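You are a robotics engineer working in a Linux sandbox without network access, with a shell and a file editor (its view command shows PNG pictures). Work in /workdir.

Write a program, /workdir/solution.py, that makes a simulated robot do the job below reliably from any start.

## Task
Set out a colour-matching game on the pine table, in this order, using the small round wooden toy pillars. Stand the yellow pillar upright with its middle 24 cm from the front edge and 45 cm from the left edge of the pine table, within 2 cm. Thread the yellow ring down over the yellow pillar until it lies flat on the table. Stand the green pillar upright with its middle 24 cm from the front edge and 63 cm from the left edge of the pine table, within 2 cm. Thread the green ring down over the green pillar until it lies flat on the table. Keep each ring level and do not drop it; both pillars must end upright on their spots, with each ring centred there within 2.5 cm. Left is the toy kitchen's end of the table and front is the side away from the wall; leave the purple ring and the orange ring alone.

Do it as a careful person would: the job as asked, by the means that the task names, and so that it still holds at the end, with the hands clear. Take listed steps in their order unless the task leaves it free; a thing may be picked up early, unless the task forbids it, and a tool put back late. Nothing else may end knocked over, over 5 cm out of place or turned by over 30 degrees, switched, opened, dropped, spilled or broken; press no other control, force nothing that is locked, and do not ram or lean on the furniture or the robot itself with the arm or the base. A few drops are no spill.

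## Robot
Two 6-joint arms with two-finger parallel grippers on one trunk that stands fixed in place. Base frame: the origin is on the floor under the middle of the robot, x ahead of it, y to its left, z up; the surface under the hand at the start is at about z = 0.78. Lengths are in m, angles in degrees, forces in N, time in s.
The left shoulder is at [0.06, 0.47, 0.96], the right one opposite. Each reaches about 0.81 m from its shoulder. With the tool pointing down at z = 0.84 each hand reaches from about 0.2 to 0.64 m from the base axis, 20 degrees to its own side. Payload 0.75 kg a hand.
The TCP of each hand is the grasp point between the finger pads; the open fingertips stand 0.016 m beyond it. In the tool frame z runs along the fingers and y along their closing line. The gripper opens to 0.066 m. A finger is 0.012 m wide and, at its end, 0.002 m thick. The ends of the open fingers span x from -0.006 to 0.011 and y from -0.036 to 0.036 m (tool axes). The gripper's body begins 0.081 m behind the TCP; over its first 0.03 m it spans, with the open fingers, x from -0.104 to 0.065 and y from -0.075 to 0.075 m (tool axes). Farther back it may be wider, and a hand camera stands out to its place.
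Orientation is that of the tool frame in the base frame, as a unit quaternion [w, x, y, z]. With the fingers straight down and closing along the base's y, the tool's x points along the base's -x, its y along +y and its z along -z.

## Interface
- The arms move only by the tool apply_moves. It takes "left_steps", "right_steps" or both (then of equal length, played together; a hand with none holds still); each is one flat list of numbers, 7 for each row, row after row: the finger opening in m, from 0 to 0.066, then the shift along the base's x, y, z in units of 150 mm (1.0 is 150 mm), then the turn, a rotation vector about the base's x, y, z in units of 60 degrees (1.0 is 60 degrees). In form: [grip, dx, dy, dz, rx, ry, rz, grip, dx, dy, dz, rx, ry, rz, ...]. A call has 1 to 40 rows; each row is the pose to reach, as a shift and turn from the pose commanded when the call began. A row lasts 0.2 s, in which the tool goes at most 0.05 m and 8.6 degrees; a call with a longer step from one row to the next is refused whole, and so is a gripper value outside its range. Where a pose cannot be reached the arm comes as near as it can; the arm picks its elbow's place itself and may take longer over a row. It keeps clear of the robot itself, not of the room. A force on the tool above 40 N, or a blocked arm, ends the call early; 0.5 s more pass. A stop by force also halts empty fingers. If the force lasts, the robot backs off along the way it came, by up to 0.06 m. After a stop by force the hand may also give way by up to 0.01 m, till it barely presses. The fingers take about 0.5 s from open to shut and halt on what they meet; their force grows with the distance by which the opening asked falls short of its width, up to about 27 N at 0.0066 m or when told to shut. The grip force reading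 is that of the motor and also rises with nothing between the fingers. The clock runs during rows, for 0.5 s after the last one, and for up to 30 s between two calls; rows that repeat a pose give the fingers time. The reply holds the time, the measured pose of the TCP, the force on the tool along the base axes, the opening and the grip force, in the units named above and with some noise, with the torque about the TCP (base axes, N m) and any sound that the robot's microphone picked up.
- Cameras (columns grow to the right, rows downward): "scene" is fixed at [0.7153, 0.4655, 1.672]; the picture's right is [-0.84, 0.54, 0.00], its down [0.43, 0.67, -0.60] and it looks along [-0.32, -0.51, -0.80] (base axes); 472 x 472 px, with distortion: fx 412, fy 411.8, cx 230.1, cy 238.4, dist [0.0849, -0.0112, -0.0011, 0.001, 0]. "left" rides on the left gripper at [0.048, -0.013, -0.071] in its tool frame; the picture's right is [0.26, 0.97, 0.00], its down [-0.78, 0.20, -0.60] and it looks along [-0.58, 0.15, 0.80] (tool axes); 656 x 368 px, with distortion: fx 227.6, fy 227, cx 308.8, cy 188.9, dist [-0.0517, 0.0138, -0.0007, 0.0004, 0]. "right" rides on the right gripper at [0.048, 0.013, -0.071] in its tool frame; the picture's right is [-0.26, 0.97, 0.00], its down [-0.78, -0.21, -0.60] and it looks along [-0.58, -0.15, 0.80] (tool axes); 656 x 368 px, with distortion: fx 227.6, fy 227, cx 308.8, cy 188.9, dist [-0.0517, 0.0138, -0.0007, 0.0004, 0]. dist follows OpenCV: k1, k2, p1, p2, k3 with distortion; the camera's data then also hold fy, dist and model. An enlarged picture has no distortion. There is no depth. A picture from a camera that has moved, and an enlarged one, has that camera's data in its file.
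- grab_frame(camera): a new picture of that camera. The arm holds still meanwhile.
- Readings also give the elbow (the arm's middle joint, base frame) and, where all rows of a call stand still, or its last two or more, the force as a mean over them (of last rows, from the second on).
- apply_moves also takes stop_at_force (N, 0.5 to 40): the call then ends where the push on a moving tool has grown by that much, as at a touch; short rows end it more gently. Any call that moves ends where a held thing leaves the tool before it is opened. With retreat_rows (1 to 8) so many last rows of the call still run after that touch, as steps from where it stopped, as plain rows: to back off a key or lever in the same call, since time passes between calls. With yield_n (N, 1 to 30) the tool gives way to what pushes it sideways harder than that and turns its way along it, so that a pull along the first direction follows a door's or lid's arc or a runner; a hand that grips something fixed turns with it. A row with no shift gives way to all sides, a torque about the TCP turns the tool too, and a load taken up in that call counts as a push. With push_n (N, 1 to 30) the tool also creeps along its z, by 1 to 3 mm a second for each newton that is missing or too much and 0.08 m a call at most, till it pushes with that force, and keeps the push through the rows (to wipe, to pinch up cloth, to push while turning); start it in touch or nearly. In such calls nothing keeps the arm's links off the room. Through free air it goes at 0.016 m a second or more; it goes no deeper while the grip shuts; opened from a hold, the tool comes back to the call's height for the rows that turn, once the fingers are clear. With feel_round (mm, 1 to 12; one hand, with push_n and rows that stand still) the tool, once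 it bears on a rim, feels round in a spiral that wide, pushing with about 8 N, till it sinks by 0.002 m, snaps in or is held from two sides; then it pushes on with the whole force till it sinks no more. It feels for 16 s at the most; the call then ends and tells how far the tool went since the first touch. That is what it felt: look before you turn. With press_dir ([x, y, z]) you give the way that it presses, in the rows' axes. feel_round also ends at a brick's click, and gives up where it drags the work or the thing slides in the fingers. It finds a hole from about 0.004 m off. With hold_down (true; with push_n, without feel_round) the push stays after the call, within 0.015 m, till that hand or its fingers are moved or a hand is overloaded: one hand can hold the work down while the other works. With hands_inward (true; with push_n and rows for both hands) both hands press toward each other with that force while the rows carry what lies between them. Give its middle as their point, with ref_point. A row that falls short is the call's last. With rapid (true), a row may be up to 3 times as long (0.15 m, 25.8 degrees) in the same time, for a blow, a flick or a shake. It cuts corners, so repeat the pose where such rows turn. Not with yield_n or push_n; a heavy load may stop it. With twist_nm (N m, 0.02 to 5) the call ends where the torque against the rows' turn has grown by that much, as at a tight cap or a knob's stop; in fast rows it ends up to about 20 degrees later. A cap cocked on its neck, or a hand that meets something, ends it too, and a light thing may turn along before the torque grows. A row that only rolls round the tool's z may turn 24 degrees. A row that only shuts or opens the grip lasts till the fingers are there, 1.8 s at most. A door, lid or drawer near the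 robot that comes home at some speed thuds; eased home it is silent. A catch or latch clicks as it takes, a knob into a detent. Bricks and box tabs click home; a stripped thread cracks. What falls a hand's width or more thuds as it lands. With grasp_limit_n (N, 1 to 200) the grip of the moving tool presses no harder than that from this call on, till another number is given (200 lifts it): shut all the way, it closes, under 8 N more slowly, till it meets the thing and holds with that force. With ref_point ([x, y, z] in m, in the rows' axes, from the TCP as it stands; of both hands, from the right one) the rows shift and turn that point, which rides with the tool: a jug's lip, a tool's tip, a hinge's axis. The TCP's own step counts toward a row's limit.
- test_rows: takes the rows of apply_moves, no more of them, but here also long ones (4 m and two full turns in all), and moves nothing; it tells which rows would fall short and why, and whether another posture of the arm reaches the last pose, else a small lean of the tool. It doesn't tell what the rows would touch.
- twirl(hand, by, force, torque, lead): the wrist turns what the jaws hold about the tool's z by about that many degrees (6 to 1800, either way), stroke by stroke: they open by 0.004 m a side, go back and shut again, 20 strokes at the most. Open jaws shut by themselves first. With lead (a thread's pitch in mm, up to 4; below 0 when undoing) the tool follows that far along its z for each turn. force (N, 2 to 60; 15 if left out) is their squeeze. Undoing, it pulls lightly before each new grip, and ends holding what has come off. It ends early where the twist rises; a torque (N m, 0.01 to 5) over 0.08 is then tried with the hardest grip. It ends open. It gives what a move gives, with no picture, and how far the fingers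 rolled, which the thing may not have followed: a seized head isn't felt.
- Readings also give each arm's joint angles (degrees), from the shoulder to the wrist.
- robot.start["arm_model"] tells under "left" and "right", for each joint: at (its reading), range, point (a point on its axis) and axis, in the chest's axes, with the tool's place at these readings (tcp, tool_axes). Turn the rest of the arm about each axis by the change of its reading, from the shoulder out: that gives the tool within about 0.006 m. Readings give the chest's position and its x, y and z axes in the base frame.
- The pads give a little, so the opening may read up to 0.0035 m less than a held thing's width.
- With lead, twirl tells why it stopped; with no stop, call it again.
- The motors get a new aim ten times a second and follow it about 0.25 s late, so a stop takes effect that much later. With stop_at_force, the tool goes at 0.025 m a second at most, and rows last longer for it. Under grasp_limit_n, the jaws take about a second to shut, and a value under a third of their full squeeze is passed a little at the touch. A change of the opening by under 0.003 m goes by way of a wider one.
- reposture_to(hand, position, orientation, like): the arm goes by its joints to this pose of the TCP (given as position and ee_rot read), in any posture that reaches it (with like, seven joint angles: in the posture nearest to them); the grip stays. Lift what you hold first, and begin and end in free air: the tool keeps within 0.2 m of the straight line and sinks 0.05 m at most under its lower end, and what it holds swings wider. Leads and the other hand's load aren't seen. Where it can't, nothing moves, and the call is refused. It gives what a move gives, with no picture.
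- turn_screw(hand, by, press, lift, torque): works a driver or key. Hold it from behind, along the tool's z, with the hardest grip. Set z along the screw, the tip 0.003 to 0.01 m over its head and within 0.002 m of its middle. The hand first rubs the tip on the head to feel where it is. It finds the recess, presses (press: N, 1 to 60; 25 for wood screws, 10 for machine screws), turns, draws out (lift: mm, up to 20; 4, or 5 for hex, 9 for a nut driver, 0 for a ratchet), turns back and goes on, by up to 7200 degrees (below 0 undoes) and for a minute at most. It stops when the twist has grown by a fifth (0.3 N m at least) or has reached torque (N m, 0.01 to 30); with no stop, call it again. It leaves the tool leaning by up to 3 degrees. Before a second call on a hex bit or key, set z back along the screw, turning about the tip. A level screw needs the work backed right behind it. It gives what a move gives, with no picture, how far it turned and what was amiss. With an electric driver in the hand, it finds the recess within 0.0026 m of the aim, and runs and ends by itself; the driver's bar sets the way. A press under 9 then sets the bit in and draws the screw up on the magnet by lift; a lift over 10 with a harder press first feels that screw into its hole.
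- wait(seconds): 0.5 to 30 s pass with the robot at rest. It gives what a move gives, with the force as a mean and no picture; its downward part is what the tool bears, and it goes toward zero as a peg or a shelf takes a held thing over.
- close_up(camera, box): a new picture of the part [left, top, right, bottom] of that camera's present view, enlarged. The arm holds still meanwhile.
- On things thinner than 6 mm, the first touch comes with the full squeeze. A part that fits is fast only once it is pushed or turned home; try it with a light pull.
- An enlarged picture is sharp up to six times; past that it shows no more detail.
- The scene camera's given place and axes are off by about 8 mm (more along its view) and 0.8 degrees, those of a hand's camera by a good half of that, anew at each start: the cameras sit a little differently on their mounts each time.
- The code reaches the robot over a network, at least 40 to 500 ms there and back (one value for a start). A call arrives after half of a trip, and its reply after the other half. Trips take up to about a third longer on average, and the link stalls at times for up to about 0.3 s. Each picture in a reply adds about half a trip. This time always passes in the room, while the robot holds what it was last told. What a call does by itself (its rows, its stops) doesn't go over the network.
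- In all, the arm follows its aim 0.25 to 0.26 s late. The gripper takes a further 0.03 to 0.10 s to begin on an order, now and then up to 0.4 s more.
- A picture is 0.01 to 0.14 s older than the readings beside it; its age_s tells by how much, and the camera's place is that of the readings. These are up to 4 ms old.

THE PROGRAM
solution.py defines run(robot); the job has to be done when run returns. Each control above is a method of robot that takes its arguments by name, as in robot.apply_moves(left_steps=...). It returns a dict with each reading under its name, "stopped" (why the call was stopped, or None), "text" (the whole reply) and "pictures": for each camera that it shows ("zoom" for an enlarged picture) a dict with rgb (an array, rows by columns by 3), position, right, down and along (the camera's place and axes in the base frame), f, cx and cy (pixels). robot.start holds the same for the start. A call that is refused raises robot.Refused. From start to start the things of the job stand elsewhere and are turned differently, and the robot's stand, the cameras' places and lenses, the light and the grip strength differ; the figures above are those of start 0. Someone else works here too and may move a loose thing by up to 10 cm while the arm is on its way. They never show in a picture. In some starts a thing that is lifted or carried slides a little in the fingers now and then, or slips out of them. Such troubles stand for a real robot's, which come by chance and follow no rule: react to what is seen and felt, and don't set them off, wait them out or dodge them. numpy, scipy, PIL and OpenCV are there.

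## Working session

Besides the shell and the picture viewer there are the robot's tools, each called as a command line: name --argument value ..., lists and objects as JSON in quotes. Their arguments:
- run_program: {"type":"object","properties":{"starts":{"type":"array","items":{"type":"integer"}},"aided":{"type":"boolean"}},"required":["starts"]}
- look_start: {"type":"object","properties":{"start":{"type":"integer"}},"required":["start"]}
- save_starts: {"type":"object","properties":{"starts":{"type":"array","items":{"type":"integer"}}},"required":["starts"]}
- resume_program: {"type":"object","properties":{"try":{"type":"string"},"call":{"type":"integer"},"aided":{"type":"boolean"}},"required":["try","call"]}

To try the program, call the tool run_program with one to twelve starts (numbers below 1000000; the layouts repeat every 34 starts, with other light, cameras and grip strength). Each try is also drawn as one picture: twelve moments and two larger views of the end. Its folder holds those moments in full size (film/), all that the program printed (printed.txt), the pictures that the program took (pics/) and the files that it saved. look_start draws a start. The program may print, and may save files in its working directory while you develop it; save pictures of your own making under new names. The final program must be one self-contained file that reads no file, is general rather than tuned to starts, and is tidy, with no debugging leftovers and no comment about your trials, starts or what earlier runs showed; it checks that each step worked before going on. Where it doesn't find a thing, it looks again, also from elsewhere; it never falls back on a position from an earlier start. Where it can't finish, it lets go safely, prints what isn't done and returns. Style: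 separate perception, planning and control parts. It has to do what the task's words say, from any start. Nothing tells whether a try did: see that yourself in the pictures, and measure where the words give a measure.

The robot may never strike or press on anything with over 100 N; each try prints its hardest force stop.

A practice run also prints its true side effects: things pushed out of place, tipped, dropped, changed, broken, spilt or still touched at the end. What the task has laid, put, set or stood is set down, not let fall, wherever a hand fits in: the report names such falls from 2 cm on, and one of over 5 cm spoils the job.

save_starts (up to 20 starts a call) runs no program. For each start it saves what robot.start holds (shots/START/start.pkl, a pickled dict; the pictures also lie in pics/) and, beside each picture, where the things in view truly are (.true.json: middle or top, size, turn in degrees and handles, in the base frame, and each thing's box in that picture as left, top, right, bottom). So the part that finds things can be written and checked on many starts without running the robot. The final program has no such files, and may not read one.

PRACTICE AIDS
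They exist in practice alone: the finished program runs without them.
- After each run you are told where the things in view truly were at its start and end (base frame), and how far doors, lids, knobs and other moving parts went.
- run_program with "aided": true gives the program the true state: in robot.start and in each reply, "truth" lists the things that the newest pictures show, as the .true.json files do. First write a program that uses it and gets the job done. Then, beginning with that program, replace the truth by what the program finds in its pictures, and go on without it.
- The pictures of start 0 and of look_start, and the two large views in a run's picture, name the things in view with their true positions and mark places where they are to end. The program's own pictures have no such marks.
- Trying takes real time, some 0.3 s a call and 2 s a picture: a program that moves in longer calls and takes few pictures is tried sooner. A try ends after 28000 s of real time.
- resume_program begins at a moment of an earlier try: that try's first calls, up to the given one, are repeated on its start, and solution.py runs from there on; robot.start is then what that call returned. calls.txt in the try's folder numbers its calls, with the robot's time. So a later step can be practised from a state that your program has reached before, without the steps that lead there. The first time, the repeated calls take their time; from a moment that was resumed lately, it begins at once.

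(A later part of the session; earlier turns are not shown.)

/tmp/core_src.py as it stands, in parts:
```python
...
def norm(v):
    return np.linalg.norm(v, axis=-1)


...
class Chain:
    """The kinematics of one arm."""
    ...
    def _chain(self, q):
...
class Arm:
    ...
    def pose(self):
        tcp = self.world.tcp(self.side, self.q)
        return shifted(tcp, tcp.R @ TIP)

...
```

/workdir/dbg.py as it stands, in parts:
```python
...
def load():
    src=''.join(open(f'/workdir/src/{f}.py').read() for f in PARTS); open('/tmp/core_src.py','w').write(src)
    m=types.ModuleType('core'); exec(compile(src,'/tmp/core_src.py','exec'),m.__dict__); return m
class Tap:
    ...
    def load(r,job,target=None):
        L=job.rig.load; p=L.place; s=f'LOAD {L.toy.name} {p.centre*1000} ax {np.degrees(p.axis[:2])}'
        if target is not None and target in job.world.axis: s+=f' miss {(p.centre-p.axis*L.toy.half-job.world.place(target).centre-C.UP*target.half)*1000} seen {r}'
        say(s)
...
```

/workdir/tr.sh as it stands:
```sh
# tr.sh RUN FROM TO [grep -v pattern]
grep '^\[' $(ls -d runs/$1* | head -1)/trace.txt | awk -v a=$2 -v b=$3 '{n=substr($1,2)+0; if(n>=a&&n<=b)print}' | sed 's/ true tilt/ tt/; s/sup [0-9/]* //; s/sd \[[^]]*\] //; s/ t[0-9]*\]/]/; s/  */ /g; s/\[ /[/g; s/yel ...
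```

```bash
cd /workdir && ls runs | tail -5; grep -n '==\|SETBACK' runs/030_start0/trace.txt | head -60; bash tr.sh 030_start0 60 156 'move' | head -150
```

```text
028_start4
029_start0
029_start4
030_start0
030_start4
1:[2 t2] == survey
31:[13 t14] == take yellow pillar
48:[26 t31] == carry
53:[29 t34] == touch_down
55:[30 t37] == release
61:[34 t40] == take yellow ring
76:[46 t54] == carry
78:[47 t56] == start_onto yellow pillar
106:[61 t69] == lower_along yellow pillar
121:[67 t76] == touch_down
123:[68 t77] == release
130:[73 t82] == take green pillar
144:[83 t96] == carry
149:[86 t100] == touch_down
151:[87 t101] == release
157:[91 t106] == take green ring
184:[112 t128] == carry
186:[113 t130] == start_onto green pillar
233:[137 t150] == lower_along green pillar
255:[146 t158] == touch_down
257:[147 t160] == release
266:[154 t165] == move_aside yellow ring
267:[154 t165] SETBACK the yellow ring is in the way
268:[154 t165] == make_way yellow ring
269:[154 t165] == move_aside yellow ring
270:[154 t165] == move_aside yellow pillar
271:[154 t165] == take yellow pillar
288:[166 t183] == carry
293:[169 t187] == touch_down
295:[170 t189] == release
301:[174 t193] == move_aside yellow ring
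302:[174 t193] == take yellow ring
315:[184 t204] == carry
320:[187 t209] == touch_down
322:[188 t211] == release
328:[192 t215] == take yellow pillar
344:[202 t227] == carry
349:[205 t230] == touch_down
351:[206 t232] == release
357:[210 t236] == take yellow ring
374:[222 t249] == carry
376:[223 t252] == start_onto yellow pillar
412:[241 t269] == lower_along yellow pillar
427:[247 t276] == touch_down
429:[248 t279] == release
436:[255 t285] == survey
[61] see yring [490.8 113.2 846.4] ax [-0.3 -0.2] hue 1.00 sh 0.80 d [-0. 0. 0.] err [11. 4. 1.] tt 1
[61] MISS ypillar
[61] LOAD yring [490.8 113.2 846.4] ax [-0.3 -0.2] miss [-1.1 0.4 -6.6] seen False
[61] == lower_along ypillar
[63] see yring [490.1 114.7 825.1] ax [0.5 -0.3] hue 1.00 sh 0.65 d [-0. 0.1 0.1] err [10. 5. 0.] tt 1
[63] see ypillar [489. 114. 811.7] ax [-0.5 1.9] hue 0.14 sh 0.86 d [-2.9 1.1 1.7] err [9. 5. 2.] tt 0
[63] put ypillar
[63] LOAD yring [488.9 115.9 823.1] ax [0.6 -0.9] miss [1.4 0. -29.9] seen True
[65] see yring [486. 116. 804.] ax [0.2 -0. ] hue 1.00 sh 0.93 d [-0. -0. -0.] err [9. 5. -1.] tt 1
[65] see ypillar [487. 115.4 808.8] ax [0.1 -0.8] hue 0.84 sh 0.76 d [-0.4 -0.7 -1.2] err [9. 4. -1.] tt 0
[65] LOAD yring [486.7 116. 805.1] ax [0.2 0.2] miss [-1. 0.6 -47.9] seen True
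[67] see yring [487.3 114.9 797.9] ax [0.1 0.2] hue 1.00 sh 0.86 d [-0. -0. -0.] err [9. 5. -0.] tt 0
[67] see ypillar [486.8 116. 810.3] ax [-1.9 1.3] hue 0.84 sh 0.82 d [-0.9 0.6 0.3] err [9. 5. 0.] tt 0
[67] put ypillar
[67] LOAD yring [485.5 116.1 797.5] ax [0.6 -0. ] miss [1. -1.5 -55.5] seen True
[67] == touch_down
[68] == release
[68] put yring
[69] fingers left 0.0659 0.0
[72] see yring [485.4 117.7 792.7] ax [0.3 -0.2] hue 1.00 sh 0.90 d [0.2 0.1 -0.3] err [8. 7. -0.] tt 0
[73] see ypillar [486.2 117.2 809.8] ax [1. -1.5] hue 0.90 sh 0.81 d [1.9 -0.3 -0.2] err [8. 6. -0.] tt 0
[73] == take gpillar
[75] see yring [484.9 116.3 794.3] ax [-0.5 -0.3] hue 1.00 sh 0.92 d [0.2 -1. 1.3] err [8. 5. 1.] tt 0
[75] see ypillar [486.6 117.9 809.6] ax [-0.1 0.8] hue 1.00 sh 0.88 d [1.1 1.1 -0.4] err [9. 7. -0.] tt 0
[75] see gpillar [405.4 32.9 807.9] ax [0.3 0.6] hue 1.00 sh 0.91 d [-2.3 1.8 -2.1] err [9. 6. -2.] tt 0
[77] see gpillar [406. 31.1 809.5] ax [0.2 0.4] hue 1.00 sh 0.87 d [-0.1 0.2 -0.5] err [10. 4. -1.] tt 0
[79] see gpillar [405.9 30.6 809.8] ax [0.2 0.4] hue 1.00 sh 0.82 d [-0.2 -0.4 -0.2] err [10. 4. -0.] tt 0
[80] fingers right 0.0293 6.1
[81] fingers right 0.0285 26.3
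[83] see gpillar [408.3 32. 826.9] ax [-1. -0.6] hue 1.00 sh 0.71 d [-0.3 -0.3 0.6] err [10. 4. -0.] tt 0
[83] LOAD gpillar [408.3 32. 826.9] ax [-1. -0.6]
[83] == carry
[86] see gpillar [491.4 -61.6 815.8] ax [0.3 0. ] hue 1.00 sh 0.73 d [-0. -0. -0.] err [10. 2. -0.] tt 1
[86] LOAD gpillar [491.4 -61.6 815.8] ax [0.3 0. ]
[86] == touch_down
[87] == release
[87] put gpillar
[88] fingers right 0.0534 0.1
[91] see gpillar [493.9 -59.7 809.1] ax [0.1 0.2] hue 1.00 sh 0.89 d [1.1 0.4 -0.9] err [11. 3. -1.] tt 0
[91] == take gring
[93] see gring [378.4 -88.9 795.2] ax [-0.1 0.1] hue 0.88 sh 0.73 d [-1.4 -0. 2.2] err [10. 3. 2.] tt 0
[93] see gpillar [496.5 -59.5 807.7] ax [2.2 -3.5] hue 0.88 sh 0.78 d [3. -0.2 -2.3] err [14. 3. -2.] tt 0
[94] see yring [484.9 119.2 794.8] ax [-1.3 -0.8] hue 0.99 sh 0.66 d [-0.4 2.6 1.8] err [8. 8. 2.] tt 0
[94] see gring [375.9 -89.4 792.7] ax [-0.3 0. ] hue 0.94 sh 0.80 d [-2.9 -0.3 -0.3] err [8. 3. -0.] tt 0
[94] see ypillar [498.7 165. 803.1] ax [5.8 -1.5] hue 0.91 sh 0.55 d [12.1 48.3 -6.9] err [21. 54. -7.] tt 0
[94] put ypillar
[96] see gring [377.7 -88.8 793.7] ax [-0.2 0.3] hue 0.92 sh 0.77 d [-0.4 0.3 0.7] err [10. 3. 1.] tt 0
[97] see gring [376.7 -88.5 793.6] ax [-0.7 -0. ] hue 1.00 sh 0.94 d [-1.2 0.2 0.6] err [9. 3. 1.] tt 0
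[101] see gring [377.2 -88.5 793.3] ax [-0.2 0.2] hue 0.80 sh 0.79 d [-0.3 -0.1 0.3] err [9. 4. 0.] tt 0
[102] see gring [376.6 -88.3 792.9] ax [-0.3 -0.2] hue 1.00 sh 0.89 d [-0.8 -0.1 -0.1] err [9. 4. -0.] tt 0
[105] see gring [377. -88. 793.1] ax [-0. 0.1] hue 0.82 sh 0.74 d [-0.1 0.2 0.1] err [9. 4. 0.] tt 0
[106] see gring [377. -88.3 792.8] ax [-0.2 -0.2] hue 1.00 sh 0.89 d [-0. -0.2 -0.2] err [9. 4. -0.] tt 0
[111] see gring [377.8 -89.4 808. ] ax [-0.2 -4.1] hue 0.92 sh 0.76 d [0.5 -0.8 1.3] err [10. 5. 1.] tt 4
[112] see gring [377.3 -89.6 807.5] ax [-0.4 -4.5] hue 1.00 sh 0.90 d [-1.2 0. -0.5] err [9. 4. 0.] tt 4
[112] LOAD gring [377.5 -89.5 807.7] ax [-0.3 -4.3]
[112] == carry
[113] == start_onto gpillar
[115] see gring [412.2 -81.3 867.3] ax [-0.2 2.5] hue 0.76 sh 0.81 d [1.5 -0.3 0.1] err [10. 5. 0.] tt 2
[116] see gring [411.2 -81.8 867.3] ax [-0.2 2. ] hue 1.00 sh 0.92 d [-1.6 -0.4 -0.1] err [9. 4. 0.] tt 2
[116] LOAD gring [411.7 -81.5 867.3] ax [-0.2 2.3]
[118] see gring [494. -55.3 865.6] ax [-0. -1.7] hue 0.76 sh 0.84 d [1. 1.2 0. ] err [9. 7. 1.] tt 2
[118] see gpillar [492.6 -59.9 806.2] ax [-0.3 1.2] hue 0.79 sh 0.90 d [0.6 -2.1 -3.8] err [10. 3. -4.] tt 0
[119] see gring [493.2 -57.5 865.3] ax [0.1 -2.1] hue 0.83 sh 0.86 d [-1.4 -2.3 -1.5] err [8. 5. 0.] tt 2
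[119] see gpillar [491.1 -56.5 806.7] ax [0. -1.2] hue 1.00 sh 0.96 d [-1.3 1.9 -3.3] err [8. 7. -3.] tt 0
[119] LOAD gring [494.4 -56.4 867.7] ax [0. -1.9] miss [1.7 2.1 14.7] seen True
[121] see gring [493.7 -56.9 858. ] ax [0.3 -1.8] hue 0.84 sh 0.73 d [0.5 1.7 0.1] err [10. 7. 3.] tt 2
[121] see gpillar [492.8 -58.6 809.3] ax [-0.3 1. ] hue 0.75 sh 0.93 d [0.1 -0.5 -0.7] err [10. 4. -1.] tt 0
[122] see gring [493.6 -60.8 857.4] ax [0. -2.2] hue 0.83 sh 0.86 d [-0.5 -3.8 -0.5] err [10. 3. 2.] tt 2
[122] see gpillar [492.5 -57.3 809.3] ax [-0.1 0.2] hue 1.00 sh 0.95 d [-0.2 0.9 -0.7] err [10. 6. -1.] tt 0
[122] LOAD gring [493.7 -58.8 857.9] ax [0.2 -2. ] miss [1. -0.3 4.9] seen True
[124] see gring [495.8 -55.8 855. ] ax [1.5 0.1] hue 0.77 sh 0.76 d [0.7 2.3 2.1] err [10. 7. 3.] tt 2
[124] see gpillar [493.5 -57.4 810.1] ax [0.3 0.7] hue 0.83 sh 0.98 d [0.8 0.6 0.1] err [11. 6. 0.] tt 1
[125] see gring [496.1 -60.8 854.8] ax [1.4 -0.4] hue 0.83 sh 0.90 d [0.1 -4.7 0. ] err [10. 2. 3.] tt 2
[125] see gpillar [493.7 -57.7 809.7] ax [0.1 0.2] hue 1.00 sh 0.98 d [0.9 0.2 -0.3] err [10. 5. -0.] tt 1
[125] LOAD gring [495.3 -58.4 854.9] ax [1.5 -0.1] miss [2. -0.5 1.9] seen True
[127] see gring [493.1 -55.8 860.4] ax [0.4 -0.7] hue 0.73 sh 0.78 d [0.6 1.9 1. ] err [9. 7. 2.] tt 1
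[127] see gpillar [493.5 -58.4 810. ] ax [-0.2 0.2] hue 0.86 sh 0.89 d [0.5 -0.5 -0. ] err [9. 5. -0.] tt 0
[128] see gring [492.9 -60.2 859.9] ax [0.1 -1.1] hue 0.78 sh 0.87 d [-0.4 -4.3 -0.4] err [9. 3. 2.] tt 1
[128] see gpillar [493. -58.2 810.1] ax [0. -0.7] hue 1.00 sh 0.96 d [-0. -0.2 0.1] err [9. 5. 0.] tt 0
[128] LOAD gring [492.8 -57.9 860. ] ax [0.3 -0.9] miss [-0.2 0.3 7. ] seen True
[130] see gring [496.7 -56. 855.1] ax [0.4 -0.3] hue 0.76 sh 0.76 d [0.5 2.3 0.5] err [9. 7. 2.] tt 0
[130] see gpillar [493.8 -58.3 810. ] ax [0. -0.4] hue 0.92 sh 0.98 d [0.8 -0.2 -0. ] err [10. 6. -0.] tt 0
[131] see gring [496.9 -60.8 855. ] ax [0. -0.5] hue 0.82 sh 0.87 d [-0.1 -4.6 0.1] err [9. 2. 2.] tt 0
[131] see gpillar [493.9 -58.6 809.8] ax [-0.2 -0.9] hue 1.00 sh 0.98 d [0.7 -0.5 -0.2] err [10. 5. -0.] tt 0
[131] LOAD gring [496.3 -58.3 855. ] ax [0.3 -0.4] miss [3. -0.1 2. ] seen True
[133] see gring [493.5 -56.8 858.9] ax [0.1 2.9] hue 0.55 sh 0.73 d [0.6 1.9 0.2] err [9. 7. 3.] tt 3
[133] see gpillar [494. -58.3 809.9] ax [-0. 0.5] hue 0.83 sh 0.96 d [0.8 -0.1 -0.1] err [9. 5. -0.] tt 0
[134] see gring [493.6 -61.4 859. ] ax [-0.2 2.7] hue 0.75 sh 0.91 d [-0.1 -4.5 0. ] err [9. 3. 3.] tt 3
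[134] see gpillar [493.8 -59.4 812.2] ax [-0.2 2.1] hue 1.00 sh 0.91 d [0.4 -1.3 2.2] err [9. 4. 2.] tt 0
[134] LOAD gring [493.1 -59. 858.5] ax [0.1 2.7] miss [-0.2 -1.3 5.5] seen True
[136] see gring [493.6 -55.8 847.6] ax [0.1 3.2] hue 0.74 sh 0.73 d [0.3 1.6 0.3] err [8. 7. 3.] tt 3
[136] see gpillar [493.2 -58.6 810.4] ax [0.2 -0. ] hue 0.90 sh 0.90 d [-0.1 -0.2 0.4] err [8. 4. 0.] tt 0
[137] see gring [493.8 -59.4 847.1] ax [-0. 2.9] hue 0.76 sh 0.91 d [-0.3 -3.6 -0.4] err [8. 4. 2.] tt 3
[137] see gpillar [493.6 -57. 809.6] ax [1.2 0.9] hue 1.00 sh 0.98 d [0.2 1.4 -0.4] err [9. 6. -0.] tt 0
[137] LOAD gring [493.9 -57.6 847.2] ax [-0.1 3. ] miss [0.4 -0.1 -5.8] seen True
[137] == lower_along gpillar
[139] see gring [493.8 -54.7 830. ] ax [0. 2.1] hue 0.80 sh 0.67 d [0.5 2. 0.3] err [8. 7. 2.] tt 2
[139] see gpillar [493.8 -60.3 809. ] ax [0.6 -0.2] hue 1.00 sh 0.83 d [0.3 -2.1 -1. ] err [9. 3. -1.] tt 1
[140] see gring [493.7 -59.3 829.2] ax [-0.2 1.9] hue 0.69 sh 0.80 d [-0.6 -4.4 -0.6] err [8. 3. 1.] tt 2
[140] see gpillar [493.1 -60.4 812.1] ax [-0.2 1.7] hue 0.88 sh 1.00 d [-0.5 -1.9 2.1] err [8. 3. 2.] tt 1
[140] put gpillar
[140] LOAD gring [493.6 -56.9 828.6] ax [0.1 1.9] miss [1.3 3.8 -24.4] seen True
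[142] MISS gring
[142] see gpillar [494.4 -57.5 812.1] ax [-1.2 -0.7] hue 0.42 sh 0.73 d [2.2 3.6 2.1] err [8. 7. 2.] tt 0
[142] put gpillar
[143] see gring [492.8 -63.5 811.1] ax [0.1 -0.3] hue 1.00 sh 0.93 d [0.1 -2.9 -0. ] err [8. 3. 0.] tt 0
[143] see gpillar [493.4 -62.4 809.8] ax [-1.1 1.2] hue 1.00 sh 0.71 d [-0.1 -4.7 -0.2] err [7. 3. -0.] tt 0
[143] put gpillar
[143] LOAD gring [492.3 -63.1 811.1] ax [0.5 -0.5] miss [-0.4 -0.6 -41.9] seen True
[145] see gring [493.3 -57.7 799.5] ax [0.5 -1.7] hue 0.80 sh 0.62 d [1.5 5.3 0.4] err [8. 8. 1.] tt 2
[145] see gpillar [494.5 -60.5 810.4] ax [-1.9 -1.2] hue 0.65 sh 0.28 d [2. 1.9 0.4] err [9. 5. 0.] tt 0
[146] see gring [492.3 -62.2 798.7] ax [0.3 -2.1] hue 0.89 sh 0.93 d [-0.7 -4.3 -0.5] err [7. 4. -0.] tt 2
[146] see gpillar [492.8 -60.2 810. ] ax [0.7 -0.3] hue 0.99 sh 0.40 d [0.1 1. 0. ] err [7. 6. 0.] tt 0
[146] LOAD gring [492.5 -60.5 799. ] ax [0.4 -1.8] miss [-0.8 0.9 -54. ] seen True
[146] == touch_down
[147] == release
[147] put gring
[151] see gring [493.5 -58.4 793.2] ax [0.8 0.1] hue 0.93 sh 0.70 d [0.3 1.9 0.2] err [7. 8. 0.] tt 0
[152] see gring [493.2 -61.9 793. ] ax [0.1 -0.4] hue 1.00 sh 0.83 d [-0.8 -3. -0. ] err [7. 4. -0.] tt 0
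[153] see gpillar [494.3 -65.2 808. ] ax [-1.1 -0.2] hue 0.83 sh 0.77 d [1.6 -4.4 -2. ] err [8. 1. -2.] tt 0
[154] see gpillar [492.1 -59. 809.8] ax [1. -0.2] hue 0.77 sh 0.74 d [-0.9 2.2 -0.2] err [6. 7. -0.] tt 0
[154] SETBACK the yring is in the way
[154] == make_way yring
[154] == take ypillar
[156] see yring [484. 116.8 791.8] ax [1.1 0.4] hue 0.90 sh 0.64 d [-2.2 -0.2 -1.2] err [7. 6. -1.] tt 0
[156] see ypillar [486.8 116.6 809.7] ax [-0.3 -0.9] hue 0.91 sh 0.81 d [-4.5 -15.1 -0.3] err [9. 6. -0.] tt 0
[156] put ypillar
```

```bash
cd /workdir && grep -n '==\|SETBACK' runs/030_start4/trace.txt | head -60 | cut -c1-150 | tr '\n' ';'; echo; bash tr.sh 030_start4 100 215 'see ' | head -150
```

```text
1:[2 t2] == survey;34:[16 t21] == take yellow pillar;49:[28 t42] == carry;54:[31 t47] == touch_down;58:[34 t54] == release;64:[38 t59] == take yellow ring;81:[51 t79] == carry;83:[52 t83] == start_onto yellow pillar;131:[76 t114] == lower_along yellow pillar;144:[82 t122] == touch_down;146:[83 t125] == release;153:[88 t130] == take green pillar;166:[99 t151] == carry;171:[102 t158] == touch_down;173:[103 t160] == release;179:[107 t165] == take green ring;203:[126 t192] == carry;205:[127 t198] == start_onto green pillar;289:[169 t247] == lower_along green pillar;337:[190 t274] == touch_down;338:[191 t278] SETBACK a move was stopped (stopped in row 6 (left hand): the force on the tool passed its limit at 40 N (the readings are from after t;339:[191 t278] == let_go;340:[193 t280] SETBACK a move was stopped (stopped in row 3 (left hand): the force on the tool passed its limit at 40 N (the readings are from after t;341:[193 t280] == release;347:[199 t290] == survey;369:[208 t305] == move_aside green pillar;370:[208 t305] == take green pillar;384:[218 t323] == carry;389:[221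 t328] == touch_down;391:[222 t331] == release;397:[226 t336] == move_aside green ring;398:[226 t336] == take green ring;415:[238 t354] == carry;420:[241 t358] == touch_down;422:[242 t361] == release;428:[246 t366] == take green pillar;441:[256 t382] == carry;446:[259 t387] == touch_down;448:[260 t390] == release;454:[264 t395] == stage green ring green pillar;455:[264 t395] == take green ring;469:[275 t412] == carry;474:[278 t420] == touch_down;476:[279 t423] == release;482:[283 t427] == take green ring;515:[308 t460] == carry;517:[309 t463] == start_onto green pillar;522:[313 t471] SETBACK a move was stopped (stopped in row 10 (left hand): the force on the tool passed its limit at 40 N (the readings are from after ;523:[313 t471] == let_go;527:[317 t480] == touch_down;531:[320 t489] == release;537:[326 t498] == survey;562:[335 t512] == take green ring;574:[343 t524] SETBACK the green ring is not where it was;575:[343 t524] == let_go;577:[347 t533] == survey;599:[356 t549] == take green ring;624:[373 t575] == carry;626:[374 t579] == start_onto green pillar;631:[378 t586] SETBACK a move was stopped (stopped in row 10 (left hand): the force on the tool passed its limit at 40 N (the readings are from after ;
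[100] move r [487.8 -117. 856.3] e [-0. 1. -0.9] r 0.4 w 28.6 F [-18 -15 -1]
[101] move r [487.8 -117. 817.3] e [-2.2 -1.3 0.2] r 0.2 w 28.6 F [4 4 6]
[102] LOAD gpillar [484.5 -119.1 817. ] ax [-0.1 0.2]
[102] == touch_down
[103] move r [487.9 -116.9 808.2] e [-0.3 -0.1 2.4] r 0.1 w 28.6 F [-17 -12 6]
[103] == release
[103] put gpillar
[104] fingers right 0.0536 0.0
[105] move r [483.1 -122. 832.7] e [0. 1.1 2.4] r 0.2 w 53.6 F [16 14 -5]
[106] move r [477.1 -127.9 870. ] e [0.9 0.5 -0.6] r 0.4 w 53.6 F [12 10 -5]
[107] == take gring
[108] move l [241.7 -61.5 870. ] e [-3.4 -0.3 -0.5] r 0.3 w 65.9 F [-2 12 3] | r [311.2 -229.5 870. ] e [-0.5 -0.6 -2.3] r 0.3 w 65.9 F [13 8 -6]
[111] move l [255.3 -85.3 821. ] e [-1.9 -0.4 -0.4] r 0.3 w 65.9 F [-6 15 4] | r [303.4 -201.5 821. ] e [-3.3 -1.9 -1.6] r 0.6 w 65.9 F [4 0 6]
[112] move r [303.4 -201.5 821. ] e [-2.8 -1.5 -1.6] r 0.4 w 65.9 F [-7 -5 4]
[113] move r [303.4 -201.5 821. ] e [-1.7 -0.6 -1. ] r 0.2 w 65.9 F [-10 -7 3]
[116] move l [263.8 -100.2 791. ] e [-1.1 1.9 -1.6] r 0.6 w 65.9 F [-5 16 6] | r [298.8 -184.6 791. ] e [2. -0.1 -0.7] r 0.1 w 65.9 F [-9 -7 4]
[117] move l [263.8 -100.2 791. ] e [-0.4 0.8 -0.5] r 0.2 w 65.9 F [-5 17 3] | r [298.8 -184.6 791. ] e [1. -0.7 1.3] r 0.2 w 65.9 F [12 8 -8]
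[118] move r [298.8 -184.6 791. ] e [-0.2 -0.6 -0.5] r 0.2 w 65.9 F [-5 -3 5]
[121] move l [266.3 -106.7 790.3] e [0.6 0.6 -0.4] r 0.2 w 65.9 F [-5 19 3] | r [297.1 -178. 790.6] e [1. -0.3 0.2] r 0.5 w 65.9 F [-2 -3 4]
[122] move l [266.8 -106. 789.9] e [0. -2. 1.1] r 0.6 w 65.9 F [-1 5 -3] | r [298.1 -178.4 790.8] e [-2.5 1.7 0.3] r 0.4 w 65.9 F [-1 -2 -4]
[123] move l [266.9 -108. 791.1] e [1.8 -1.5 1.4] r 0.6 w 65.9 F [-4 9 -2] | r [295.7 -176.7 791.1] e [-0. 0.2 0.5] r 0.3 w 65.9 F [3 -4 -3]
[124] move l [268.6 -109.6 804.5] e [0.6 -1.9 1.7] r 0.8 w 65.9 F [-2 6 -9] | r [295.6 -176.5 803.7] e [0.2 -1.2 0.7] r 0.6 w 65.9 F [2 -9 -11]
[126] LOAD gring [287.4 -144.3 807.3] ax [1. -2.1]
[126] == carry
[127] move l [381.6 -96.3 802.7] e [3.4 -0.7 5.4] r 0.8 w 65.9 F [-17 31 4] | r [408.8 -163. 803.4] e [1. -3.1 -1.9] r 0.1 w 65.9 F [-11 -17 1]
[127] == start_onto gpillar
[128] move l [385. -97. 864.7] e [-0. -1.2 4.3] r 0.9 w 65.9 F [-3 6 -9] | r [409.9 -166.5 865.4] e [0.5 -0.3 3. ] r 0.4 w 65.9 F [1 -6 -10]
[130] LOAD gring [402.6 -131.7 871.1] ax [0.1 -0.8]
[131] move l [470.6 -83.6 862.7] e [1.1 1.6 3. ] r 0.3 w 65.9 F [-21 31 -2] | r [496.4 -153. 863.1] e [0.2 0.2 0.9] r 0.6 w 65.9 F [-19 -18 -1]
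[133] LOAD gring [489.9 -117.5 867.3] ax [-0. -0.8] miss [2.3 -1. 14.3] seen True
[134] move l [468.7 -82.3 855. ] e [0.5 -1.4 0.9] r 0.4 w 65.9 F [10 -9 2] | r [496.5 -153. 854.8] e [-0.3 -1. 0.6] r 0.5 w 65.9 F [6 -6 6]
[136] LOAD gring [487.8 -118.4 858. ] ax [0. -0.5] miss [-0. -2.5 5. ] seen True
[137] move l [469.1 -81.4 854.3] e [1.6 -1.3 -0.6] r 0.3 w 65.9 F [8 -8 -5] | r [496.3 -152.8 855.4] e [1.7 -0.7 -0.1] r 0.2 w 65.9 F [-18 -18 0]
[139] LOAD gring [489.6 -117.3 856.9] ax [0.1 -0.5] miss [1.8 -1.6 3.9] seen True
[140] move l [468.8 -81.1 853.6] e [0.8 -1.6 1.9] r 0.5 w 65.9 F [15 -18 -4] | r [496.4 -152.8 855.9] e [0.3 -1. 0.4] r 0.5 w 65.9 F [27 3 -4]
[142] LOAD gring [488. -117.5 858. ] ax [0.4 -1.3] miss [0. -1.6 5. ] seen True
[143] move l [469.2 -80.9 842.4] e [1.7 -2.6 7.3] r 1.1 w 65.9 F [3 -2 10] | r [496.2 -152.8 845.1] e [1.1 -2.3 2. ] r 0.1 w 65.9 F [-2 -12 5]
[145] LOAD gring [488.4 -118.9 852.6] ax [2.4 -8.7] miss [-0.2 -1.6 -0.2] seen True
[146] move l [469.9 -81.1 847.6] e [2. -1.7 0.9] r 0.7 w 65.9 F [16 -19 -6] | r [496.5 -152.9 857. ] e [2.8 -1.6 1.7] r 0.4 w 65.9 F [0 -8 -9]
[148] LOAD gring [490.8 -117.6 859.5] ax [0.1 1.1] miss [2.8 -2.4 6.5] seen True
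[149] move l [469. -80.4 846.9] e [0.9 -0.1 -3. ] r 0.5 w 65.9 F [19 -20 -7] | r [496.6 -153. 856.2] e [0.7 1.7 4.3] r 0.8 w 65.9 F [26 4 -2]
[151] LOAD gring [488.6 -114.7 858. ] ax [-2.2 6.1] miss [0.9 -0.5 5.1] seen True
[152] move l [468.9 -80.4 836.5] e [1.8 1.4 0.2] r 0.2 w 65.9 F [-3 10 5] | r [496.8 -152.9 844. ] e [1. 3.4 9.4] r 1.0 w 65.9 F [6 -5 12]
[153] put gpillar
[154] LOAD gring [489. -112.7 852.1] ax [-4.2 9.3] miss [-0.6 -0.1 -0.7] seen True
[155] move l [470.9 -79.6 848.9] e [0.5 -0.9 3.2] r 0.5 w 65.9 F [-4 5 -10] | r [499.2 -151.5 850.4] e [-0.2 -0.1 0.2] r 0.2 w 65.9 F [-16 -14 1]
[157] LOAD gring [490.9 -115.7 858.6] ax [0.3 -4.5] miss [0.5 -0. 5.6] seen True
[158] move l [471.1 -80.5 836.9] e [2.6 -0.6 8.8] r 0.6 w 65.9 F [-14 18 8] | r [498.9 -152.1 841.2] e [2. -0.3 5.3] r 0.8 w 65.9 F [-14 -16 6]
[160] LOAD gring [492.6 -116.3 854.9] ax [3.5 -0.1] miss [1.5 -1.4 1.9] seen True
[161] move l [471.3 -80.5 846.9] e [-0.5 0.7 -1.6] r 0.3 w 65.9 F [19 -19 -6] | r [498.7 -152. 849.2] e [-0.9 1.2 0.6] r 0.3 w 65.9 F [25 3 -4]
[163] LOAD gring [489.2 -113.7 860.1] ax [3.9 -0.8] miss [-1.9 1.5 7.1] seen True
[164] move l [472.4 -81.4 840.5] e [0.4 0.6 -1.5] r 0.4 w 65.9 F [-5 12 4] | r [499.1 -152.4 847.2] e [-0.4 1.3 0.6] r 0.5 w 65.9 F [22 4 -4]
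[166] LOAD gring [489.4 -114.5 856.3] ax [0.2 2.1] miss [-0.8 0.4 3.3] seen True
[167] move l [473. -81.8 829.6] e [0.5 0. -0.9] r 0.3 w 65.9 F [-6 13 4] | r [498.8 -152.3 835.4] e [0.3 0.5 0.5] r 0.6 w 65.9 F [6 -5 7]
[169] LOAD gring [490.2 -115.4 845.8] ax [-0.1 0.6] miss [-0.1 -0.4 -7.2] seen True
[169] == lower_along gpillar
[170] move l [473.4 -81.6 810.9] e [0.2 -0.1 1.4] r 0.2 w 65.9 F [-2 5 4] | r [499. -152.3 817.3] e [0.1 0.3 0.3] r 0.4 w 65.9 F [4 -6 6]
[171] MISS gring
[172] put gpillar
[172] REJECTED
[172] LOAD gring [490.6 -118.4 828.3] ax [0.6 -2. ] miss [0.4 -3.1 -24.7] seen True
[173] move l [472.9 -78.8 792.4] e [1.4 -1. 2.4] r 0.6 w 65.9 F [-1 2 4] | r [498.2 -149.7 800.2] e [1.4 -0.5 0.3] r 0.2 w 65.9 F [-7 -12 4]
[174] MISS gpillar
[175] put gpillar
[175] REJECTED
[175] LOAD gring [490.8 -113.9 811.1] ax [0.6 -0.9] miss [0.6 1.1 -41.9] seen False
[176] move l [473.7 -81.4 780.9] e [1.8 -3.4 8.6] r 1.1 w 65.9 F [-17 28 8] | r [498.8 -152.2 787.8] e [1.5 -3. 0.1] r 0.8 w 65.9 F [10 -5 7]
[177] MISS gring
[177] MISS gpillar
[178] MISS gpillar
[178] LOAD gring [492.8 -122.8 802.2] ax [2.8 -7.8] miss [2.1 -6.2 -50.6] seen False
[179] move l [473.3 -79.4 779.2] e [2.7 -4.2 10.4] r 1.1 w 65.9 F [10 -15 -6] | r [498.2 -149.9 788.1] e [2.5 -3.8 0.4] r 0.4 w 65.9 F [-8 -15 0]
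[180] MISS gring
[180] MISS gpillar
[181] MISS gpillar
[181] LOAD gring [493.4 -120.8 803.3] ax [2.5 -7.3] miss [2.7 -4.3 -49.6] seen False
[182] move l [473.4 -79.7 778.7] e [3.9 -4. 11.1] r 1.5 w 65.9 F [4 -2 10] | r [498. -149.9 788. ] e [3.5 -4.3 0.4] r 0.4 w 65.9 F [4 -10 -2]
[183] MISS gring
[183] MISS gpillar
[184] MISS gpillar
[184] LOAD gring [494.1 -121.6 803. ] ax [2.6 -7.5] miss [3.4 -5. -49.9] seen False
[185] move l [473.7 -79.3 779.3] e [3.8 -4.5 10.6] r 1.4 w 65.9 F [-6 10 9] | r [498. -149.9 788.1] e [3.6 -4.8 0.4] r 0.3 w 65.9 F [18 -4 -7]
[186] MISS gring
[186] MISS gpillar
[187] MISS gpillar
[187] LOAD gring [494.2 -122. 803.4] ax [2.7 -7.6] miss [3.4 -5.5 -49.4] seen False
[188] move l [473.9 -79.2 778.8] e [4. -5.3 11.4] r 1.4 w 65.9 F [2 0 10] | r [497.9 -149.9 788.1] e [3.7 -5. -0.3] r 0.5 w 65.9 F [26 -1 -8]
[189] MISS gring
[189] MISS gpillar
[190] put gpillar
[190] LOAD gring [493.8 -123.5 800.9] ax [2.7 -8.6] miss [-0.9 3.6 -51.9] seen True
[190] == touch_down
[191] SETBACK a move was stopped (stopped in row 6 (left hand): the force on the tool passed its limit at 40 N (the readings are from after the stop); the commanded pose is now the measured 
[191] == let_go
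[193] SETBACK a move was stopped (stopped in row 3 (left hand): the force on the tool passed its limit at 40 N (the readings are from after the stop); the commanded pose is now the measured 
[193] == release
[193] put gring
[194] move l [483.8 -94.5 790.6] e [-0.2 0.8 -0.2] r 1.0 w 65.9 F [4 -11 0] | r [506.1 -167.3 785.1] e [0.6 -1. -0.2] r 0.5 w 65.9 F [-15 -2 4]
[195] move l [461.2 -64.3 822.2] e [-3.3 8.8 -18.8] r 2.7 w 65.9 F [12 -18 -8] | r [508.7 -191.6 818.9] e [6.3 -10. -7.3] r 1.4 w 65.9 F [20 8 -8]
[196] move l [414.7 0.4 870. ] e [-2.5 7.3 -11. ] r 1.9 w 65.9 F [8 -13 -8] | r [517.4 -240.2 870. ] e [4.2 -7.9 -3.7] r 1.2 w 65.9 F [-3 0 -8]
[197] move l [405.4 16.2 870. ] e [-1.3 4.9 -9.3] r 1.6 w 65.9 F [9 -13 -8] | r [521.8 -250.4 870. ] e [3.6 -6.4 -3.7] r 0.8 w 65.9 F [-2 1 -8]
[199] == survey
[200] move l [279.6 425.1 1079. ] e [-2.2 -0.9 4.8] r 0.3 w 65.9 F [0 -2 -9] | r [284.3 -151.4 1069.9] e [-3.4 0.1 1.3] r 0.6 w 65.9 F [-11 -16 -12]
[202] edge front [249.7 440.2 248.7 86.2] {'front': 5, 'left': 3} spot [487. 62.2] 
[202] edge front [247.4 74.4 245.6 -441.6] {'front': 6, 'left': 3} spot [486.9 62.1] 
[203] move l [319.4 361.1 1086. ] e [1.7 -1.4 1.9] r 0.3 w 65.9 F [-8 4 -7] | r [325.5 -107. 1077.9] e [-1.4 2.7 -1.2] r 0.3 w 65.9 F [-9 -13 -8]
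[205] put ypillar
[205] edge left [482.2 510.5 281.8 511.2] {'front': 6, 'left': 4} spot [486.9 62.1] 
[206] move l [372.8 297.6 1095.5] e [0.2 2.1 3.3] r 0.4 w 65.9 F [-10 6 -7] | r [380.2 -143.1 1088.7] e [-3.3 3.4 2. ] r 0.3 w 65.9 F [14 18 11]
[208] put gpillar
[208] edge left [548.3 512.5 410.3 511.9] {'front': 6, 'left': 5} spot [487.1 61.7] 
[208] == move_aside gpillar
[208] == take gpillar
[209] move l [300. 399.4 1000. ] e [2.4 -0.3 5.3] r 0.9 w 65.9 F [11 -2 4] | r [497.9 -134.8 870. ] e [-1.5 -1. 3. ] r 0.2 w 54.0 F [-17 -14 -1]
[210] put gpillar
[211] move r [495.5 -132.3 855. ] e [-2.5 0.8 0.4] r 0.3 w 54.0 F [4 3 7]
[213] move r [500.4 -127.7 820. ] e [-0.8 -0.3 -1.6] r 0.2 w 54.0 F [-16 -12 2]
[215] fingers right 0.0292 4.2
```

```bash
cd /workdir && cat > f1.py <<'E'
import pickle,numpy as np,dbg,glob
C=dbg.load()
for run in ('030_start4','030_start0'):
    log,_=pickle.load(open(f'runs/{run}/log.pkl','rb'))
    st=log[0][2]; ch={s:C.Chain(st,s) for s in ('left','right')}
    P=ch['left'].points; print('links',np.linalg.norm(P[2]-P[1]),np.linalg.norm(P[4]-P[2]),np.linalg.norm(ch['left'].tool.p-P[4]))
    rows=[]
    for i,(n,k,r) in enumerate(log):
        if n!='apply_moves': continue
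        for s in ch:
            if f'{s}_steps' not in k: continue
            q=np.array(r[f'{s}_joint angles'])[C.Chain.JOINTS]; pose,ax,pts=ch[s]._chain(q)
            F=np.array(r[f'{s}_contact_force']); T=np.array(r[f'{s}_torque'])
            tau=np.cross(ax,pose.p-pts)@F+ax@T
            rows.append((i,s,np.linalg.norm(pts[4]-pts[1]),np.linalg.norm(F),tau,q[2],r['stopped']))
    for s in ch:
        R=[r for r in rows if r[1]==s]
        tau=np.array([r[4] for r in R]); print(run,s,'tau pct',np.percentile(tau,[3,97],axis=0).round(2).tolist())
        for lo,hi in ((0,.35),(.35,.42),(.42,.48),(.48,.52),(.52,.55),(.55,.57),(.57,.59),(.59,.65)):
            f=[r[3] for r in R if lo<r[2]<=hi]
            if f: print('   ',lo,hi,len(f),'max %.0f'%max(f),'p80 %.0f'%np.percentile(f,80))
    for r in rows:
        if r[6]: print(r[0],r[1],round(r[2],3),round(r[3]),r[6][:400])
E
python3 f1.py; bash tr.sh 030_start4 304 322 'see ' | cut -c1-170
```

```text
links 0.3058769033451201 0.2999994833328884 0.1997114668715845
030_start4 left tau pct [[-1.75, -4.45, -5.27, -0.45, -3.64, -0.14], [0.77, 5.76, 6.56, 0.38, 4.45, 0.09]]
    0 0.35 9 max 14 p80 11
    0.35 0.42 20 max 13 p80 13
    0.42 0.48 67 max 17 p80 14
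    0.48 0.52 21 max 23 p80 20
    0.52 0.55 51 max 35 p80 22
    0.55 0.57 29 max 31 p80 26
    0.57 0.59 8 max 38 p80 23
030_start4 right tau pct [[-4.94, -8.57, -6.62, -2.04, -4.84, -0.2], [1.09, 4.69, 6.69, 1.19, 4.76, 0.1]]
    0 0.35 11 max 17 p80 15
    0.35 0.42 12 max 16 p80 15
    0.42 0.48 62 max 34 p80 20
    0.48 0.52 67 max 27 p80 22
    0.52 0.55 42 max 28 p80 25
    0.55 0.57 25 max 29 p80 27
    0.57 0.59 6 max 31 p80 15
    0.59 0.65 1 max 37 p80 37
191 left 0.54 7 stopped in row 6 (left hand): the force on the tool passed its limit at 40 N (the readings are from after the stop); the commanded pose is now the measured one
191 right 0.492 1 stopped in row 6 (left hand): the force on the tool passed its limit at 40 N (the readings are from after the stop); the commanded pose is now the measured one
193 left 0.544 5 stopped in row 3 (left hand): the force on the tool passed its limit at 40 N (the readings are from after the stop); the commanded pose is now the measured one
193 right 0.492 7 stopped in row 3 (left hand): the force on the tool passed its limit at 40 N (the readings are from after the stop); the commanded pose is now the measured one
313 left 0.582 16 stopped in row 10 (left hand): the force on the tool passed its limit at 40 N (the readings are from after the stop); the commanded pose is now the measured one
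313 right 0.52 3 stopped in row 10 (left hand): the force on the tool passed its limit at 40 N (the readings are from after the stop); the commanded pose is now the measured one
378 left 0.584 15 stopped in row 10 (left hand): the force on the tool passed its limit at 40 N (the readings are from after the stop); the commanded pose is now the measured one
378 right 0.521 8 stopped in row 10 (left hand): the force on the tool passed its limit at 40 N (the readings are from after the stop); the commanded pose is now the measured one
links 0.30584729850041187 0.2999620142618062 0.19971171723261505
030_start0 left tau pct [[-4.31, -3.83, -5.99, -1.09, -4.76, -0.16], [0.81, 5.02, 6.72, 0.34, 4.43, 0.08]]
    0.35 0.42 19 max 18 p80 15
    0.42 0.48 33 max 19 p80 16
    0.48 0.52 25 max 25 p80 22
    0.52 0.55 42 max 30 p80 22
    0.55 0.57 10 max 35 p80 30
    0.57 0.59 3 max 37 p80 30
030_start0 right tau pct [[-4.15, -4.43, -5.5, -1.39, -4.56, -0.16], [0.98, 4.65, 5.93, 0.39, 3.96, 0.09]]
    0.35 0.42 18 max 14 p80 12
    0.42 0.48 4 max 19 p80 19
    0.48 0.52 12 max 25 p80 17
    0.52 0.55 11 max 26 p80 23
    0.55 0.57 7 max 23 p80 20
[304] move l [377.6 -82.6 789.4] e [0.4 -0.6 0.2] r 0.5 w 65.9 F [6 -9 -4] | r [408.2 -154.4 791.8] e [-0. 0.9 0.7] r 0.3 w 65.5 F [-4 -7 -2]
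[305] move l [378.1 -83.1 789.6] e [1.5 -2.1 1.7] r 0.9 w 65.9 F [5 -9 -5] | r [408.2 -153.5 792.5] e [-1.1 1. 1.4] r 0.8 w 65.5 F [-5 -12 -2]
[306] move l [379.5 -85.3 803.4] e [0.6 -0.6 3. ] r 0.6 w 65.9 F [-3 8 -11] | r [407.1 -152.4 805.9] e [0. 0.6 1.1] r 0.7 w 65.9 F [4 -6 -10]
[308] LOAD gring [398.5 -117.2 807.2] ax [0.8 -2.3]
[308] == carry
[309] move l [381.1 -86.5 802.8] e [2.4 -1.1 6.1] r 0.6 w 65.9 F [-13 27 3] | r [408.4 -152.7 806.4] e [1.1 -0.5 0.2] r 0.5 w 65.9 F [-11 -15 2]
[309] == start_onto gpillar
[310] move l [383.5 -87.6 864.8] e [0.7 -1.6 3.3] r 0.7 w 65.9 F [-2 9 -9] | r [409.5 -153.2 868.4] e [1.6 -0.7 0.8] r 0.2 w 65.9 F [1 -8 -10]
[312] LOAD gring [402. -119.6 869.3] ax [0.6 -2. ]
[313] SETBACK a move was stopped (stopped in row 10 (left hand): the force on the tool passed its limit at 40 N (the readings are from after the stop); the commanded pose
[313] == let_go
[315] move l [470.1 -87.7 867.9] e [-0.9 0.6 -3.3] r 0.5 w 65.9 F [0 0 -9] | r [496.3 -155.9 874. ] e [-1.5 -0.8 -2.5] r 0.4 w 65.5 F [4 1 -8]
[316] move l [388.5 -107.7 867.5] e [0.4 2.6 -3.4] r 0.3 w 65.9 F [14 -25 -3] | r [414.1 -177.3 874.4] e [0.3 -3.5 -3.8] r 0.1 w 65.5 F [18 7 -3]
[317] move l [388.4 -104.5 795.7] e [1.7 2.9 -3.9] r 0.5 w 65.9 F [2 -4 5] | r [414.1 -180.4 799.6] e [5.9 1.6 9.6] r 1.5 w 64.9 F [1 -2 18]
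[317] == touch_down
[318] move l [386. -103.2 788.6] e [1.4 2.8 -4.9] r 0.2 w 65.9 F [-3 7 5] | r [416.7 -181.9 792.7] e [5.9 5.3 16.5] r 1.7 w 65.1 F [-4 -3 27]
[319] move l [383.1 -102.9 786.6] e [1.9 0.6 4.6] r 0.1 w 65.9 F [4 -6 -8] | r [419.8 -182.5 790.7] e [7.1 7.1 18.5] r 1.9 w 65.9 F [3 0 30]
[320] move l [380.2 -105.4 784.6] e [2. -0.4 -1.4] r 0.2 w 65.9 F [-9 19 5] | r [422.8 -180.2 788.7] e [7.6 5.7 21. ] r 2.6 w 65.9 F [7 -1 33]
[320] == release
[320] put gring
[321] move l [382.2 -105.8 783.2] e [-0.8 1.2 -0.1] r 0.9 w 65.9 F [-3 6 1] | r [430.5 -174.5 809.6] e [3. -5.4 0.5] r 0.9 w 65.9 F [-6 2 3]
[322] move l [371.2 -86.5 817.8] e [0.1 9.9 -10.4] r 2.3 w 65.9 F [10 -20 -8] | r [436.4 -196.9 834.1] e [6. -10.4 -5.7] r 1.6 w 65.5 F [9 6 -8]
```

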